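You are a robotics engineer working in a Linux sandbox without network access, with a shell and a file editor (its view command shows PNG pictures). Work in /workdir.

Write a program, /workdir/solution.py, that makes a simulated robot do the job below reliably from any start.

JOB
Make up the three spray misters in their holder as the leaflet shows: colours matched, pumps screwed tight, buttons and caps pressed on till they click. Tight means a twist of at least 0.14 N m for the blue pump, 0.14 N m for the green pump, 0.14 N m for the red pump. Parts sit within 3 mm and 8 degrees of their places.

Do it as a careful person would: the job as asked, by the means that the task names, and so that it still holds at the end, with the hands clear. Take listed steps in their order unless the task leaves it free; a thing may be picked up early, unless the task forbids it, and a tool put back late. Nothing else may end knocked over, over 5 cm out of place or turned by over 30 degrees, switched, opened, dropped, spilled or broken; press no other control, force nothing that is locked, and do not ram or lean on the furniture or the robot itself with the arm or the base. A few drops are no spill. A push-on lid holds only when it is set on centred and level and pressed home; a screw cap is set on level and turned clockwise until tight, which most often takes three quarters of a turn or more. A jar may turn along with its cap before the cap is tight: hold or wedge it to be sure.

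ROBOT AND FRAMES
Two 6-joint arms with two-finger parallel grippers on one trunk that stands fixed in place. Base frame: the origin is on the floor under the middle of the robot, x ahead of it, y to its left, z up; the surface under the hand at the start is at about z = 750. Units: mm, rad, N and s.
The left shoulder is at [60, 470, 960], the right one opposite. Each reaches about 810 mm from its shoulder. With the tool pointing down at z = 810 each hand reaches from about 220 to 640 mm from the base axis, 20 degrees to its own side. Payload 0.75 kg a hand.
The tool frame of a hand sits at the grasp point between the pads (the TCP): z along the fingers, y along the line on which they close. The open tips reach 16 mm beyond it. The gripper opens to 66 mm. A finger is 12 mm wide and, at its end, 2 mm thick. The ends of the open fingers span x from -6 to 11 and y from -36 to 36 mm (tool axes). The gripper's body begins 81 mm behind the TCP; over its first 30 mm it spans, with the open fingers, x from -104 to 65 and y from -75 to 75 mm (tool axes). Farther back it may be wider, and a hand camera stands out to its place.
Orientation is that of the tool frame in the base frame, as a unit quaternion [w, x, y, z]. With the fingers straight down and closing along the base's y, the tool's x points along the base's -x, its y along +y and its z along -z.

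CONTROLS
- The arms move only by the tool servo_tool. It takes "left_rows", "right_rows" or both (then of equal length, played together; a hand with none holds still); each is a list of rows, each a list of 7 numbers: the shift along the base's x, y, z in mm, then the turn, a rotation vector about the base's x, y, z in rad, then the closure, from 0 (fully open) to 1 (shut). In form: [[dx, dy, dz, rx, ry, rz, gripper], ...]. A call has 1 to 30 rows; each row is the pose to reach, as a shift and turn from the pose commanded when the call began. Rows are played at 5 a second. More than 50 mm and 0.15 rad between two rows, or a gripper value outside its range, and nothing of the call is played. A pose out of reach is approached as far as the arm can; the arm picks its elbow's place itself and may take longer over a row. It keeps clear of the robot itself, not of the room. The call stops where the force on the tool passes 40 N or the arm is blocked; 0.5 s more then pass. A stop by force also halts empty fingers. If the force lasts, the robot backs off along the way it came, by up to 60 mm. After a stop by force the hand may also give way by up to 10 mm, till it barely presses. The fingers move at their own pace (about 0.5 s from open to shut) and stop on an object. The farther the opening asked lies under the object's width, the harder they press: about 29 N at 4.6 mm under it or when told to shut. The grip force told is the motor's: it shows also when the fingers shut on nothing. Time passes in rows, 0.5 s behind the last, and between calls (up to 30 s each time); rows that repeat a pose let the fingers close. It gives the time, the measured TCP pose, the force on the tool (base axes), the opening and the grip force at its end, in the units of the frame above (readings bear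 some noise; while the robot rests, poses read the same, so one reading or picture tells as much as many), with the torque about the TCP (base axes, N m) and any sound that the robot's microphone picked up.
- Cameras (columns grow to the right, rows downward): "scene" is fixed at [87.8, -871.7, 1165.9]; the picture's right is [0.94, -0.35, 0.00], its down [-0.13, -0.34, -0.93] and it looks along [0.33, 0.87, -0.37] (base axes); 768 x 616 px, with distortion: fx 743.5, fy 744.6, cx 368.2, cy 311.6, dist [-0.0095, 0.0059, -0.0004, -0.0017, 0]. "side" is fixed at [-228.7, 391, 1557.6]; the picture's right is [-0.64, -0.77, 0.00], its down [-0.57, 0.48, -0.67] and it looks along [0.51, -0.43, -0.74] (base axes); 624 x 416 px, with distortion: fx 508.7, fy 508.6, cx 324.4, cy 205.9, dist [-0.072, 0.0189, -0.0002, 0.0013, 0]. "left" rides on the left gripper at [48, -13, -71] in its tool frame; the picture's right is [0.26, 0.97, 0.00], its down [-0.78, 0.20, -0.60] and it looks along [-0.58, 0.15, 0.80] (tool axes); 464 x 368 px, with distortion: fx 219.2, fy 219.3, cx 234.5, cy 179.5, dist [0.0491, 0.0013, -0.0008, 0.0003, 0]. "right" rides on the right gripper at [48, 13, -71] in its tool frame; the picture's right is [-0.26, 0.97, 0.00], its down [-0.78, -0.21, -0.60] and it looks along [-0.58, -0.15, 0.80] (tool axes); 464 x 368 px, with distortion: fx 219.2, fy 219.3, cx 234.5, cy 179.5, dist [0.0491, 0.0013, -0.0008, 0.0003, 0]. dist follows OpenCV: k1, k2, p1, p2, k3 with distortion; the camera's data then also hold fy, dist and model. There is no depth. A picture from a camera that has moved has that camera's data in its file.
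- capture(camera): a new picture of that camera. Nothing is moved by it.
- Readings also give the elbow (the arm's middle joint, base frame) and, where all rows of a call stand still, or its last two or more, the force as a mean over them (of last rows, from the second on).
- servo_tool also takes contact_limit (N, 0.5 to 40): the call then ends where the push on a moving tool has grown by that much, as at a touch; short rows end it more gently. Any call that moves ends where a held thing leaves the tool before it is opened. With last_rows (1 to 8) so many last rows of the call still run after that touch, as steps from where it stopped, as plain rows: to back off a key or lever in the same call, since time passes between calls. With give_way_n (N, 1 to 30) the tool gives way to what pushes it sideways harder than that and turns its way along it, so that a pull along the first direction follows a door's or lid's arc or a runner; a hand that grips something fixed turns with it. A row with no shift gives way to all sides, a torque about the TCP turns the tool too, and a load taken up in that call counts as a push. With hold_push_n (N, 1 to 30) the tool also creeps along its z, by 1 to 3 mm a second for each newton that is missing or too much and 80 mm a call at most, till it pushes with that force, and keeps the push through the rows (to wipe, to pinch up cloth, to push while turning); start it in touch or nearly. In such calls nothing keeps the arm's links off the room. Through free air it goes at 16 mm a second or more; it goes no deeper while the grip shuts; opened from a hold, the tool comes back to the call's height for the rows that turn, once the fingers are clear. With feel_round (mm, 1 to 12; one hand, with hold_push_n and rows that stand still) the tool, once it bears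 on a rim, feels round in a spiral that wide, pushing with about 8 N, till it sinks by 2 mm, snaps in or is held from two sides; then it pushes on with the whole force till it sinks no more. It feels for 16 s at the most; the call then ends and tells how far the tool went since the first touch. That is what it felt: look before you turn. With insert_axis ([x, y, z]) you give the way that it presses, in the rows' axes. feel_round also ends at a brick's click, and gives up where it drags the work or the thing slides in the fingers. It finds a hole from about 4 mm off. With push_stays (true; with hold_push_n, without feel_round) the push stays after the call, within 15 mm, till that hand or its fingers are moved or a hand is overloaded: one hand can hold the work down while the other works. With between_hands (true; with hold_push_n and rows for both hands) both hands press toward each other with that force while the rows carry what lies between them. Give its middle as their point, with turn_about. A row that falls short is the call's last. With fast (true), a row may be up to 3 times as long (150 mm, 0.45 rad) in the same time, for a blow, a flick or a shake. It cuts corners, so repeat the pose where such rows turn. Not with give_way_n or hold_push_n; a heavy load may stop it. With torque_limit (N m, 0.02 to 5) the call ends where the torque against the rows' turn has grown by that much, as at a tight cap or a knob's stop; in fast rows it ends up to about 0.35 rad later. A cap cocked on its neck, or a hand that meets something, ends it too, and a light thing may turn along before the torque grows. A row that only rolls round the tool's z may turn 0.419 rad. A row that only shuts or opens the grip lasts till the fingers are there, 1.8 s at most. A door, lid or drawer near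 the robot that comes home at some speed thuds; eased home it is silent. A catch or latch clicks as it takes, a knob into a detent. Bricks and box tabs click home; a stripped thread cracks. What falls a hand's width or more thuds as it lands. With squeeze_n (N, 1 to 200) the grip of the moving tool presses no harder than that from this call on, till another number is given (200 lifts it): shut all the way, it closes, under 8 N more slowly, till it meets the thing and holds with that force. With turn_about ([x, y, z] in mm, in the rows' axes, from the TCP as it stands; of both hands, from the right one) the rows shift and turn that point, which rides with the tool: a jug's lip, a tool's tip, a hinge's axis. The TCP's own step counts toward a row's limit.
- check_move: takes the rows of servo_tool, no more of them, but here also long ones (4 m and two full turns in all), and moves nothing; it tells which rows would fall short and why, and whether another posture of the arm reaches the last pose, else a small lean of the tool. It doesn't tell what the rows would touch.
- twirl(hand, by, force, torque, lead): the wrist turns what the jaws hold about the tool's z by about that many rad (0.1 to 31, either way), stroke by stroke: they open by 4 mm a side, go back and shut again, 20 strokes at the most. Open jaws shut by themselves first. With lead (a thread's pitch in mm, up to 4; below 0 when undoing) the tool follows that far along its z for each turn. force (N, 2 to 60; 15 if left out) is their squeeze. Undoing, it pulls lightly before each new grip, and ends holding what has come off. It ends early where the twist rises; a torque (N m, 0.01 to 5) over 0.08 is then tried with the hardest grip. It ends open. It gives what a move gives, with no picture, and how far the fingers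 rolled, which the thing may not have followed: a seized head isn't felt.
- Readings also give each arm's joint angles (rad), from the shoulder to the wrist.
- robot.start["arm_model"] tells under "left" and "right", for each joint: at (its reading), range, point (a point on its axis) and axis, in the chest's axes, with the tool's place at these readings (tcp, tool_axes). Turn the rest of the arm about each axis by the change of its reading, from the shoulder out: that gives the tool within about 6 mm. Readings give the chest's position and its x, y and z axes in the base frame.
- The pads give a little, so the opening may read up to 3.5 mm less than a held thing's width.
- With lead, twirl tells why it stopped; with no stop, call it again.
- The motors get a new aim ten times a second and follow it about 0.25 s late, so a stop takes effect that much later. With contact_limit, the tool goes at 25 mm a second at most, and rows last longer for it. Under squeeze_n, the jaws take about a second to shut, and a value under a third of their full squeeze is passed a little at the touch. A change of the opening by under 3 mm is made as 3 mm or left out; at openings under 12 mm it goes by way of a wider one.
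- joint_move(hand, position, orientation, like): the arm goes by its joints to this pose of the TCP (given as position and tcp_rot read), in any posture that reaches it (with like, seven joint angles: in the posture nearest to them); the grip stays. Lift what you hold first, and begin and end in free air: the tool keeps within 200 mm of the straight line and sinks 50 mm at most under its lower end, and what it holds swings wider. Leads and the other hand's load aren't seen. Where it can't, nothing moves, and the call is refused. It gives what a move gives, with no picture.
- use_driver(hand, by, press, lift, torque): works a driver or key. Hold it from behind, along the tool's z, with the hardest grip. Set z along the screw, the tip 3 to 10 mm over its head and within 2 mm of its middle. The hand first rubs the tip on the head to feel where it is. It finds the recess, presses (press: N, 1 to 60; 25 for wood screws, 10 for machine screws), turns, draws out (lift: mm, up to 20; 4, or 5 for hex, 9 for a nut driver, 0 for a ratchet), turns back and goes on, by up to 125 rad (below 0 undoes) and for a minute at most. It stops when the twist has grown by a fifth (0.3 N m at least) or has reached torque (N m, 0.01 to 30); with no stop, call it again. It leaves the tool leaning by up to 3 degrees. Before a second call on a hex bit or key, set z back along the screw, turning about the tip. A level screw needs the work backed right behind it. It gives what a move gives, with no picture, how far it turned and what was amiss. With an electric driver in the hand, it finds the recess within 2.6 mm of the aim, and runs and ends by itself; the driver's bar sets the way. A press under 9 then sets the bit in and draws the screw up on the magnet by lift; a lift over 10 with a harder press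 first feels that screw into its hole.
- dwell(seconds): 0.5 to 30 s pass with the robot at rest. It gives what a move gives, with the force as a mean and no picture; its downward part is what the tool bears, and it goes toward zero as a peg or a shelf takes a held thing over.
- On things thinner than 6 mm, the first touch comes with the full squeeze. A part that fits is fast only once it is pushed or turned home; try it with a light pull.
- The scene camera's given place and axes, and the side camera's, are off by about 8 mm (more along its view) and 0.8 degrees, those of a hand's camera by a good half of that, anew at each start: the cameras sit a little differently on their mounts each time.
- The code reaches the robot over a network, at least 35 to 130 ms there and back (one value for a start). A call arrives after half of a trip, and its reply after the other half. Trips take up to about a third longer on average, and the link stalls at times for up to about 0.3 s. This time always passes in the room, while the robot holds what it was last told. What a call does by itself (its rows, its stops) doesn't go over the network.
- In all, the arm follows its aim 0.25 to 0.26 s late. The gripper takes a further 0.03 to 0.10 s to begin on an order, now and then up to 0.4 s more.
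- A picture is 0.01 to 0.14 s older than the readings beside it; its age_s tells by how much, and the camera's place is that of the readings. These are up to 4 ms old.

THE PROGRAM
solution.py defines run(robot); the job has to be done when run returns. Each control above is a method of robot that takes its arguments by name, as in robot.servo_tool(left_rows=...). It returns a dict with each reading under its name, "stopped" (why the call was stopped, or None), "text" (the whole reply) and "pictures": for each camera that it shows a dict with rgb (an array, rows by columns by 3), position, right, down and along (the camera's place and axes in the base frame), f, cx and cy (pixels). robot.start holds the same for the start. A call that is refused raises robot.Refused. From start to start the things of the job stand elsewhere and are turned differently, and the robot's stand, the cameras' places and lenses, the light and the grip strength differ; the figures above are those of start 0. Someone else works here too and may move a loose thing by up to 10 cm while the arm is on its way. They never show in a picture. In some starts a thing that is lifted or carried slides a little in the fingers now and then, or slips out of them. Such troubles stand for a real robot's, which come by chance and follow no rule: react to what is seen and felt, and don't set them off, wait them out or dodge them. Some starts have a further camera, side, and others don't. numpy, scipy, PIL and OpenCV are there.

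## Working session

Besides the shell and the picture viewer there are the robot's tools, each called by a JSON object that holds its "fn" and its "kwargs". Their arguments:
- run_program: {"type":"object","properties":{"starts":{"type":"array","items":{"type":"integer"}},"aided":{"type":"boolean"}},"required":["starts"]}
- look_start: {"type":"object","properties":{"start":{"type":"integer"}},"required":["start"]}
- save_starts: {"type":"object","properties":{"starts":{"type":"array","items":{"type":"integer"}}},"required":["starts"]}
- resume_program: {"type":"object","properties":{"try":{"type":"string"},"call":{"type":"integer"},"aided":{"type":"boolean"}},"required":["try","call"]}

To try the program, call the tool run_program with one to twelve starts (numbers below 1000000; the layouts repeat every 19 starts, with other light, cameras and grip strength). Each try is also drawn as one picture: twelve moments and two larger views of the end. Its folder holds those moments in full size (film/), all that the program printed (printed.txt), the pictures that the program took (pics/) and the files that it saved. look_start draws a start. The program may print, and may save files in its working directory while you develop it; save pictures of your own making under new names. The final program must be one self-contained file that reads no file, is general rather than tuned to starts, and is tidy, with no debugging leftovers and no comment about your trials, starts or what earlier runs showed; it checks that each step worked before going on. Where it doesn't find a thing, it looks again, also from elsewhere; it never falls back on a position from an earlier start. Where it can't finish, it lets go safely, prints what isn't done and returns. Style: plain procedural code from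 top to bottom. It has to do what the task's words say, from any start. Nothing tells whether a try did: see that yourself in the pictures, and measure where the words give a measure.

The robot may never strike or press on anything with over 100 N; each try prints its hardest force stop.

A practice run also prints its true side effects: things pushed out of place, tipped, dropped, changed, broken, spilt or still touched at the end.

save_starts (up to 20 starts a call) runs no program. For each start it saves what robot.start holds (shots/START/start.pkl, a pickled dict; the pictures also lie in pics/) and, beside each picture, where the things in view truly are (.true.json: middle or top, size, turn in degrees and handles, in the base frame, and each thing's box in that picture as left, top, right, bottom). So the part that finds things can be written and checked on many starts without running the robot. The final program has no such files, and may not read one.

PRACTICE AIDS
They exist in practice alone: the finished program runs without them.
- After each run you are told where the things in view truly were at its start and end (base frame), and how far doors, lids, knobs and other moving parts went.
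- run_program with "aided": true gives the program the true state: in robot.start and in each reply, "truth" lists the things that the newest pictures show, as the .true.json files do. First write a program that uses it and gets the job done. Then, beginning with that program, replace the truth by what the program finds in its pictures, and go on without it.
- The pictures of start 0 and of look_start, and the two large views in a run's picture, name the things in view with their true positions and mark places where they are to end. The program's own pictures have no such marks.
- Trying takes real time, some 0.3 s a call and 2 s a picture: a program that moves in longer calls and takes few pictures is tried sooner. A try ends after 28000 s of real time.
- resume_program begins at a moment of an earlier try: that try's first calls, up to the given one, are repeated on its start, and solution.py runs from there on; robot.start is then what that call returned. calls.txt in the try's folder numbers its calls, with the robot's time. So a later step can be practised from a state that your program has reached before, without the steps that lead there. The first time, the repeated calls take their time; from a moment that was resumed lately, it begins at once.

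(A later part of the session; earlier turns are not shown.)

View /workdir/v/m.png

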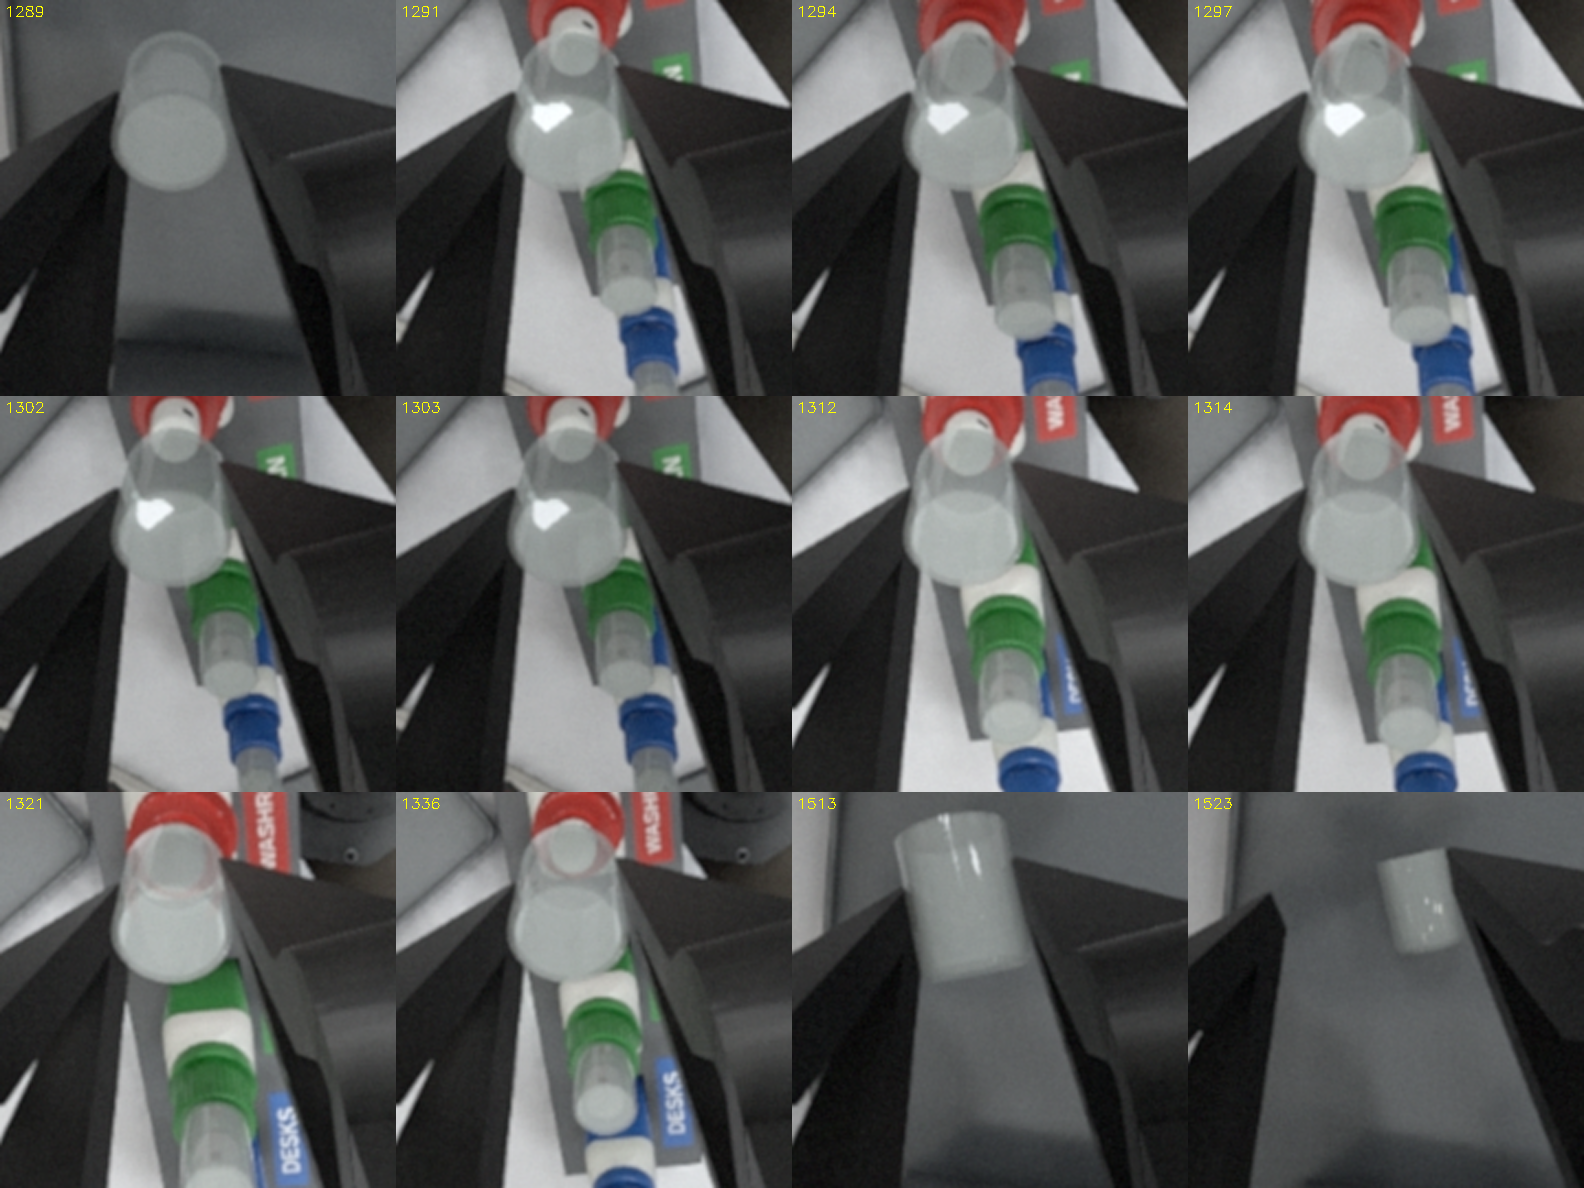

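```bash
cd /workdir; for f in runs/0{22,30,37,38}_*/log.txt; do grep -A2 "PIVOT" $f | awk -v f=${f:5:12} '/PIVOT/{printf "\n%s %s %s %.2f %.2f ",f,$1,$3,$4,$5; for(i=6;i<=NF;i++)printf "%s ",$i} / look /{n=index($0,"held"); if(n) printf "| %s",substr($0,n+5)} /bias/{n=index($0,"["); printf " | %s",substr($0,index($0,"bias"))}'; done | cut -c1-190
```

```text
022_start39/ [1276] cap 0.66 0.82 [-1. 0. -3.4 -0.7 -6.2 -0.5] | p=[ 3.6 -0.2  6.4] ax=[ 2.9 -0.5]
022_start41/ [305] botB 0.54 0.80 [-3.7 0.1 2.7 -0.3 -1.1 3.1] | p=[ 0.  -0.5 11.9] ax=[ 1.3 -0.3]| p=[-0.  -0.6 12.2] ax=[ 0.9 -0.3]
022_start41/ [400] botG 0.60 0.75 [-4.4 0.4 4.7 0.1 -1.4 0.1] | p=[-0.6 -0.4 16. ] ax=[ 1.4 -0.1]| p=[-0.6 -0.5 16.3] ax=[ 1. -0.]
022_start42/ [66] botB 0.66 0.80 [-0.5 -0.1 1.4 0.1 -0.2 0.1] | p=[ 3.3  0.7 11.6] ax=[ 0.7 -0.6]| p=[ 3.1  0.6 11.9] ax=[ 0.8 -0.6]
022_start44/ [1227] cap 0.69 0.85 [ 0.2 0.1 -1.1 0.9 -0.1 -0.1] | p=[2.6 0.3 6.9] ax=[-1.1  1.9]
022_start47/ [385] botR 0.51 0.65 [ 4.9 0.1 -0.7 -0.2 5. 0.9] | p=[ 1.8  0.5 11.6] ax=[-21.4  -0.3]
022_start47/ [913] botR 0.49 0.69 [-2.6 1. 2.5 0.3 -0.6 2. ] | p=[ 1.6  0.6 12.5] ax=[-15.2  -0.4]| p=[ 1.5  0.6 12.5] ax=[-15.2  -0.4]
022_start49/ [97] botR 0.57 0.72 [-4.2 0.3 1.8 -1.1 -2. -3.8] | p=[ 1.2  0.1 10.5] ax=[-13.7   0.3]
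022_start49/ [165] botR 0.43 0.56 [ 6.9 0.1 -3.5 1.1 4.2 3.5] | p=[1.6 0.2 9.6] ax=[-18.1   0.4]
022_start49/ [330] botR 0.62 0.84 [-0.2 -0.7 3.4 0.3 -0.1 0.1] | p=[ 2.6 -0.6 11.7] ax=[1.1 0.4]| p=[ 2.5 -0.6 12. ] ax=[1.  0.4]
022_start49/ [1358] but 0.57 0.92 [ 3.6 0.1 -3.6 0.2 6.5 -0.1] | p=[ 3.9 -0.5  5.9] ax=[-6.5 -0.1]| p=[ 3.9 -0.4  6. ] ax=[-6.  -0.4]
022_start53/ [216] botG 0.48 0.61 [-34.5 -0. -6.8 -0. -16.7 -0.1] | p=[-0.4 -0.1  7.6] ax=[16.6 -0. ]
022_start53/ [218] botG 0.54 0.68 [-40.8 0. -19.1 0.1 -21.7 0.2] | p=[-4.5  0.3  8.1] ax=[35.6  0.2]
022_start53/ [221] botG 0.40 0.74 [29.7 0. 25.4 0.1 18.1 0.4] | p=[-5.2  0.7 16.9] ax=[19.6  0.4]
022_start53/ [310] botG 0.32 0.67 [-5.4 0. -8. -0. -3.2 -0.1] | p=[-3.4  0.5 10.7] ax=[19.4  0.3]
022_start54/ [1312] cap 0.60 0.73 [ 0.9 0.1 -1.2 0.5 0.9 0. ] | p=[5.5 0.2 6.6] ax=[-1.1  0.8]
022_start55/ [317] botG 0.66 0.79 [-0.7 0.4 0.4 0.1 -0.4 0.6] | p=[ 2.5  0.1 10.9] ax=[0.3 0.3]
022_start55/ [450] botB 0.54 0.68 [ 3. 0.7 -0.6 -0.2 1.5 7.2] | p=[1.9 0.1 9.2] ax=[-1.6 -0.2]
022_start65/ [401] botR 0.47 0.80 [-3.2 0. 2.4 -0.2 -1. 1.7] | p=[ 0.2 -0.5 12.7] ax=[ 1.2 -0.3]| p=[ 0.1 -0.6 13. ] ax=[ 1.  -0.3]
030_start57/ [46] botR 0.66 0.81 [-0.8 -0.8 2.3 1.1 -0.6 0.4] | p=[ 2.4 -0.1  9.9] ax=[1.2 0.8]
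030_start57/ [1206] cap 0.58 0.65 [ -1. 0.3 -3.7 1. -10.6 1.2] | p=[3.4 0.8 4.7] ax=[9.1 1.3]| p=[3.4 0.8 4.7] ax=[9.3 1.3]
030_start57/ [1210] cap 0.53 0.60 [ 1.7 -0.2 2.3 -1. 10.3 0. ] | p=[1.5 0.1 6.9] ax=[-0.7  0.2]
030_start58/ [1263] cap 0.69 0.72 [-1.6 -0.1 0.7 0.4 -2.1 -0.6] | p=[2.3 0.  8.8] ax=[0.1 0.4]
030_start58/ [1267] cap 0.61 0.61 [ 1.5 0.2 -1.3 -0.1 1.8 0.2] | p=[3.8 0.4 6.9] ax=[-2.4 -0.1]
030_start59/ [1200] cap 0.65 0.68 [ 0.6 0.1 -0.9 1.2 0.8 -0.7] | p=[2.4 0.3 6.5] ax=[-1.3  0.9] | bias cap [ 0.3  0.6 -0.4] 1 0
030_start59/ [1247] cap 0.67 0.80 [ 0.5 0.1 -1. 1. 0.8 -0.6] | p=[4.  0.3 7.8] ax=[-1.5  0.8]
030_start61/ [1113] cap 0.67 0.77 [-1.2 0. -2.7 -0.4 -4.3 0. ] | p=[ 2.  -0.1  6.5] ax=[ 3.2 -0.6] | bias cap [-0.7 -0.6  0.9] 0 0
030_start64/ [1125] but 0.67 0.77 [ 0.5 0. 1.1 0.1 11.8 -0.2] | p=[-0.3  0.2  9. ] ax=[-11.2   0.2] | bias but [ 1.2  0.  -1.4] 1 0
030_start66/ [243] botB 0.58 0.80 [-0.6 -0.4 0.6 0.4 -0.8 0.9] | p=[ 1.5 -0.   7.6] ax=[0.4 0.1]| p=[ 1.5 -0.   7.5] ax=[0.5 0.1]
030_start66/ [1059] but 0.69 0.77 [-0.2 -0.2 2.7 -0.1 11.6 0.1] | p=[ 1.2 -0.1 12.2] ax=[-11.1  -0.2] | bias but [ 0.2  0.3 -2.6] 1 0
030_start68/ [1391] cap 0.59 0.71 [-2.1 -0. 0.7 0.2 -3. -0.9] | p=[1.7 0.  8.9] ax=[1.5 0.6]| p=[1.7 0.  8.9] ax=[1.5 0.6]
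030_start72/ [394] rinG 0.31 0.66 [ 1.3 0. -1. 0.1 15.7 -0.2] | p=[ 0.3 -0.   7.1] ax=[-16.6   0.2] | bias rinG [-0.  -0.8  0.1] 15 0
030_start75/ [319] botR 0.68 0.88 [-0.6 0.6 1.9 -0.7 -0.7 -0.9] | p=[ 2.5 -0.   8.6] ax=[ 2.  -0.4]
030_start75/ [796] pumB 0.56 0.62 [-0.4 0. 0.1 0.2 -1.9 -0.3] | p=[-0.   0.2  9.5] ax=[-8.2  0.4] | bias pumB [ 0.1 -0.4 -0.5] 1 0
037_start85/ [629] pumB 0.64 0.65 [ 0.8 0.1 -0.6 -0. 5. 0. ] | p=[-0.9  0.1  9.1] ax=[-21.5   0.7] | bias pumB [-2.7  0.8  1.6] 6 0
037_start85/ [674] pumB 0.58 0.67 [ 1. 0. -0.8 -0.1 9.5 0.5] | p=[-1.9  0.1  9.6] ax=[-32.1   0.4] | bias pumB [-1.3  0.3  0.7] 17 0
037_start85/ [1154] cap 0.62 0.86 [ 0.9 0.2 -3.4 -0. -2.1 -0. ] | p=[ 4.6 -0.   5.3] ax=[-21.   -0.2]| p=[4.7 0.  5.3] ax=[-21.1  -0.2]
037_start91/ [948] pumB 0.42 0.79 [ 1.2 -0.3 -0.4 1.5 13.7 -2.3] | p=[-1.6 -0.1  8. ] ax=[-15.    1.8] | bias pumB [ 1.   0.3 -0.7] 14 0
037_start92/ [1163] but 0.67 0.76 [ 1.2 0.3 -2.8 0.3 -1.8 0.1] | p=[5.1 0.3 5. ] ax=[0.1 0.2]
037_start93/ [1370] cap 0.51 0.62 [-1.5 -0.4 0.2 0.6 -2. -1.2] | p=[ 2.3 -0.3  7.7] ax=[0.8 1.4] | bias cap [ 1.7 -0.5 -1.7] 1 0
038_start100 [224] botB 0.69 0.82 [-0.4 -0.1 -0.2 0.3 -0.5 -1.9] | p=[3.7 0.1 9.1] ax=[0.5 0.3]
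038_start101 [169] botR 0.67 0.73 [ 1.4 -0.1 -3.3 -0.3 3.2 -0.6] | p=[2.4 0.1 8.6] ax=[-20.3   0. ]
038_start104 [173] botG 0.69 0.90 [-0.8 -0.2 4.3 0.4 -0.1 -0.4] | p=[ 2.5 -0.2 10.5] ax=[1.2 0. ]
038_start107 [1328] cap 0.57 0.56 [ 0.7 0.2 -1.7 -0.2 0.2 0.5] | p=[3.7 0.3 6.4] ax=[-0.  -0.9]
038_start108 [1297] cap 0.47 0.45 [ -5.1 0.8 7.3 2. -25.1 6.4] | p=[ 5.6  1.7 16.2] ax=[23.2  3.2]
038_start108 [1302] cap 0.53 0.54 [ 6.7 0.4 6.8 -0.1 7.7 2.1] | p=[10.   1.1 18.8] ax=[13.4  1.8]| p=[ 6.3  1.3 17.5] ax=[14.   3.6]
038_start108 [1350] cap 0.28 0.25 [ -2.1 0.1 11.7 0.7 -10.6 1.5] | p=[16.5  4.5 40. ] ax=[20.4  4.3]
038_start108 [1378] cap 0.33 0.55 [-3.6 0.5 0. 0.6 -1.7 -5.7] | p=[12.4  4.5 32.3] ax=[22.3  2.6]
038_start108 [1391] cap 0.53 0.47 [-1. 0.2 -0.7 0.2 -3.6 1.7] | p=[13.2  5.1 30.3] ax=[24.   3.9]
038_start108 [1399] cap 0.34 0.23 [ 2.2 -0.1 -4.5 -0.6 7. -2. ] | p=[13.2  4.5 24.9] ax=[17.5  2.5]
038_start108 [1446] cap 0.45 0.65 [ 1.2 0. -2.1 0.1 -4.1 0.3] | p=[15.8  4.7 22.9] ax=[22.   2.8]
038_start111 [561] rinB 0.38 0.82 [ 1.9 -0.2 -0.3 1.5 16.5 -2.8] | p=[ 2.5 -0.  10.2] ax=[-17.3   2.4] | bias rinB [ 0.4  0.2 -0.5] 16 0
038_start113 [197] botB 0.59 0.57 [-0.3 -0.4 0.8 0.3 -0.2 0.5] | p=[ 1.9  0.3 10.2] ax=[-0.2  0.3]
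038_start113 [547] pumB 0.68 0.74 [-0. -0. 0.2 -0.1 0.7 0.3] | p=[-0.7  0.1  7.7] ax=[-20.1   0.2] | bias pumB [-0.5 -0.9  1.1] 2 0
```

```bash
cd /workdir; ls; wc -l src/*.py; cat src/a_geo.py src/b_est.py
```

```text
an1.py
an2.py
ba.py
ba0.pkl
ba1.pkl
ba2.py
ba3.py
build.sh
dev
e0.py
ffit.pkl
ffit.py
ke.py
ke2.py
kin.py
mont.py
ov.py
pics
plot.py
runs
shots
solution.py
src
src_v1
src_v2
src_v3
src_v4
src_v5
src_v6
src_v7
src_v8
start0
strip.py
top.py
tr.py
v
vis.py
vis0.py
  109 src/a_geo.py
  133 src/b_est.py
  223 src/c_vis.py
  251 src/d_look.py
  210 src/e_move.py
  154 src/f_survey.py
  356 src/g_ops.py
  237 src/h_holder.py
  176 src/i_job.py
 1849 total
"""Makes up three spray misters in their holder, guided by the two hand cameras.

Units are mm, rad and N; a pose is a 4 x 4 matrix. Every part is drawn about its upright z axis from its foot.
"""
import re
from types import SimpleNamespace as Record

import cv2
import numpy as np
from scipy.ndimage import map_coordinates
from scipy.spatial.transform import Rotation

RED, GREEN, BLUE, GREY, EITHER = range(5)
COLOURS = {RED: 'red', GREEN: 'green', BLUE: 'blue'}
UP = np.array([0., 0., 1.])
TABLE, TRAY = 750., 753.8
# The beam that the arms stand on.
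BEAM_FRONT, BEAM_TOP = 176., 826.

HOLDER_SIZE, POCKET_SIZE, LABEL_SIZE = (310., 100., 34.), (51.2, 41.4), (72., 20.)
POCKET_X, POCKET_Y, LABEL_Y = {BLUE: -100., GREEN: 0., RED: 100.}, 5., -34.
BOTTLE_HALF, BOTTLE_CORNER, SLEEVE = (24.1, 19.1), 6.7, (7.8, 78.3)
# A bottle gives in the grip: by these shares it shrinks between the fingers and swells across them.
SQUASH, BULGE = .07, .02

# The round bodies of each part as (radius, foot, top, chamfer at the top), and its bore.
DRUMS = dict(bottle=[(11.9, 94., 120., 0.)], ring=[(17.5, 0., 9.5, .7)],
             tube=[(2.1, 0., 96., 0.), (7.4, 96., 112.5, 0.), (11.5, 112.5, 114.5, 0.)],
             pump=[(15., 0., 19., 1.3), (9.9, 19., 26.8, .3), (2., 26.8, 36.7, 0.)],
             button=[(7., 0., 14.5, .3)], cap=[(11., 0., 29., 0.)])
BORE = dict(bottle=9.15, ring=12.75, tube=6.25)

# The inner face of a finger in the tool frame: its two tip corners, the ways of its edges from there, the pad's middle.
TIP_A, TIP_B = np.array([7.98, .75, 16.8]), np.array([-1.92, .4, 15.8])
EDGE_A, EDGE_B = np.array([.197, .45, -1.]), np.array([-.35, .094, -1.])
PAD = np.array([3., 0., 10.])
OPEN = 66.


class Setback(Exception):
    """A step has not worked."""


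# ---------------------------------------------------------------- poses

def rot(w):
    return cv2.Rodrigues(np.asarray(w, float))[0]


def rotvec(R):
    return Rotation.from_matrix(R).as_rotvec()


def pose(p=(0, 0, 0), R=np.eye(3)):
    T = np.eye(4)
    T[:3, :3], T[:3, 3] = R, p
    return T


def inv(T):
    return pose(-T[:3, :3].T @ T[:3, 3], T[:3, :3].T)


def apply(T, points):
    return np.asarray(points, float) @ T[:3, :3].T + T[:3, 3]


def nudged(T, step):
    return pose(T[:3, 3] + step[:3], rot(step[3:]) @ T[:3, :3])


def between(A, B):
    """The step that takes pose A to pose B."""
    return np.r_[B[:3, 3] - A[:3, 3], rotvec(B[:3, :3] @ A[:3, :3].T)]


def raised(T, height):
    return pose(T[:3, 3] + height * UP, T[:3, :3])


def unit(v):
    return v / np.maximum(np.linalg.norm(v, axis=-1, keepdims=True), 1e-12)


def heading(v):
    return np.arctan2(v[1], v[0])


def wrapped(angle, period=2 * np.pi):
    return (angle + period / 2) % period - period / 2


def carried(lever):
    """Turns a small step of a frame into the step of a frame fixed to it at this lever."""
    A = np.eye(6)
    A[:3, 3:] = np.cross(np.eye(3), lever).T
    return A


def both(R):
    return np.kron(np.eye(2), R)


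def hand_pose(pad, azimuth, tilt=0.):
    """The tool with its pads at this point, closing level, its fingers leaning by tilt toward the azimuth."""
    R = rot(azimuth * UP) @ rot([0, np.pi - tilt, 0])
    return pose(np.asarray(pad, float) - R @ PAD, R)


# ---------------------------------------------------------------- what is known of arms and things
# One Kalman filter holds the errors of both arms' readings and the poses of all things.

JOINTS = [0, 1, 3, 4, 5, 6]
# Joint offsets, joint sag, shift and lean of the shoulder, offset of the tool, and a rest that changes with posture.
ARM_ERRORS = np.r_[[.04] * 6, [.03] * 4, [8.] * 3, [.01] * 2, [1.5] * 3, [.005] * 3, [.6] * 3, [.002] * 3]
POSTURE = slice(21, 27)
WRIST, LEAST_ELBOW = np.array([0., 0., -200.]), .4


def add_states(world, spread):
    n = len(world.cov)
    world.cov = np.pad(world.cov, (0, len(spread)))
    world.cov[n:, n:] = np.diag(np.square(spread))
    return slice(n, n + len(spread))


def new_hand(world, name):
    start = world.robot.start
    model, lens = start['arm_model'][name], start['pictures'][name]
    chest = np.array(start['chest position'])
    tool = pose(model['tcp'] + chest, Rotation.from_matrix(np.transpose(model['tool_axes'])).as_matrix())
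    axes = Rotation.from_matrix(np.transpose([lens['right'], lens['down'], lens['along']])).as_matrix()
    hand = Record(kind='hand', parent=None, name=name, tool=tool, at=np.array(model['at'])[JOINTS], range=np.array(model['range'])[JOINTS],
                  axes=unit(np.array(model['axis'])[JOINTS]), points=np.array(model['point'])[JOINTS] + chest,
                  error=np.zeros(len(ARM_ERRORS)), states=add_states(world, ARM_ERRORS), lens=lens,
                  mount=inv(tool) @ pose(lens['position'], axes), closure=0., gap=OPEN, held=None,
                  sent=tool, sag=np.zeros(6), way=0., rub=0., parked=False)
    hand.q, hand.shoulder, hand.range[2, 0] = hand.at, hand.points[1], LEAST_ELBOW
    hand.span = np.linalg.norm(apply(chain(hand, hand.range[:, 0])[0], WRIST) - hand.shoulder)
    return hand


def chain(hand, q):
    """The tool's pose as the robot reads it at these joint angles, and its Jacobian."""
    T, axes, points = np.eye(4), [], []
    for axis, point, angle in zip(hand.axes, hand.points, q - hand.at):
        axes.append(T[:3, :3] @ axis)
        points.append(apply(T, point))
        R = rot(axis * angle)
        T = T @ pose(point - R @ point, R)
    T = T @ hand.tool
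    return T, np.vstack([np.cross(axes, T[:3, 3] - points).T, np.transpose(axes)])


def true_chain(hand, q):
    """The tool's true pose at these readings, and how it changes with the arm's errors."""
    e = hand.error
    load = chain(hand, q)[1][2, 1:5] / 500
    T, J = chain(hand, q + e[:6] + np.r_[0, e[6:10] * load, 0])
    lean = rot([e[13], e[14], 0])
    tool = e[15:21] + e[POSTURE]
    T = pose(hand.shoulder + e[10:13] - lean @ hand.shoulder, lean) @ T @ pose(tool[:3], rot(tool[3:]))
    return T, np.hstack([J, J[:, 1:5] * load, carried(T[:3, 3] - hand.shoulder)[:, :5], both(T[:3, :3]), both(T[:3, :3])])


def take_readings(world, hand, reply):
    angles = np.array(reply[hand.name + '_joint angles'])[JOINTS]
    w, x, y, z = reply[hand.name + '_tcp_rot']
    T, J = chain(hand, angles)
    miss = between(T, pose(reply[hand.name + '_position'], Rotation.from_quat([x, y, z, w]).as_matrix()))
    weight = 1 / np.r_[[.08] * 3, [8e-4] * 3] ** 2
    q = angles + np.linalg.solve(J.T * weight @ J + np.eye(6) / 5e-4 ** 2, J.T * weight @ miss)
    kept = np.exp(-np.linalg.norm(q - hand.q) / 1.5)
    rest = np.arange(len(world.cov))[hand.states][POSTURE]
    hand.error[POSTURE] *= kept
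    world.cov[rest] *= kept
    world.cov[:, rest] *= kept
    world.cov[rest, rest] += (1 - kept ** 2) * ARM_ERRORS[POSTURE] ** 2
    hand.q, hand.gap, hand.force = q, reply[hand.name + '_finger_gap'], np.array(reply[hand.name + '_ft_force'])


def new_thing(world, kind, colour, T, spread, parent=None):
    """A thing lies at T in its parent's frame: the room, the holder, a bottle or a hand."""
    thing = Record(kind=kind, colour=colour, T=T, parent=parent, support=None, hits=0, misses=0, home=None, clicked=False, fast=False)
    spare = world.spare.pop() if world.spare else None
    thing.states = spare or add_states(world, spread)
    reset(world, thing, T, spread, parent)
    world.things.append(thing)
    return thing


def forget(world, thing):
    world.things[:] = [t for t in world.things if t is not thing]
    world.spare.append(thing.states)


def reset(world, thing, T, spread, parent):
    thing.T, thing.parent = T, parent
    world.cov[thing.states] = world.cov[:, thing.states] = 0
    loosen(world, thing, spread)


def loosen(world, thing, spread):
    world.cov[thing.states, thing.states] += np.diag(np.square(spread))


def locate(world, thing):
    """A thing's pose in the room, and how it changes with the filter's states."""
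    F = np.zeros((6, len(world.cov)))
    if thing is None:
        return np.eye(4), F
    if thing.kind == 'hand':
        T, F[:, thing.states] = true_chain(thing, thing.q)
        return T, F
    base, F = locate(world, thing.parent)
    T = base @ thing.T
    F = carried(T[:3, 3] - base[:3, 3]) @ F
    F[:, thing.states] += both(base[:3, :3])
    return T, F


def place_of(thing):
    if thing is None:
        return np.eye(4)
    return true_chain(thing, thing.q)[0] if thing.kind == 'hand' else place_of(thing.parent) @ thing.T


def correct(world, change):
    for hand in world.hands:
        hand.error += change[hand.states]
    for thing in world.things:
        thing.T = nudged(thing.T, change[thing.states])


def stand_upright(world, thing, height):
    """Tells the filter that a thing stands upright at this height in its parent."""
    states = np.arange(thing.states.start + 2, thing.states.start + 5)
    gain = world.cov[:, states] @ np.linalg.inv(world.cov[np.ix_(states, states)] + np.diag(np.square([.3, .003, .003])))
    world.cov = world.cov - gain @ world.cov[states]
    correct(world, gain @ [height - thing.T[2, 3], *np.cross(thing.T[:3, 2], UP)[:2]])
```

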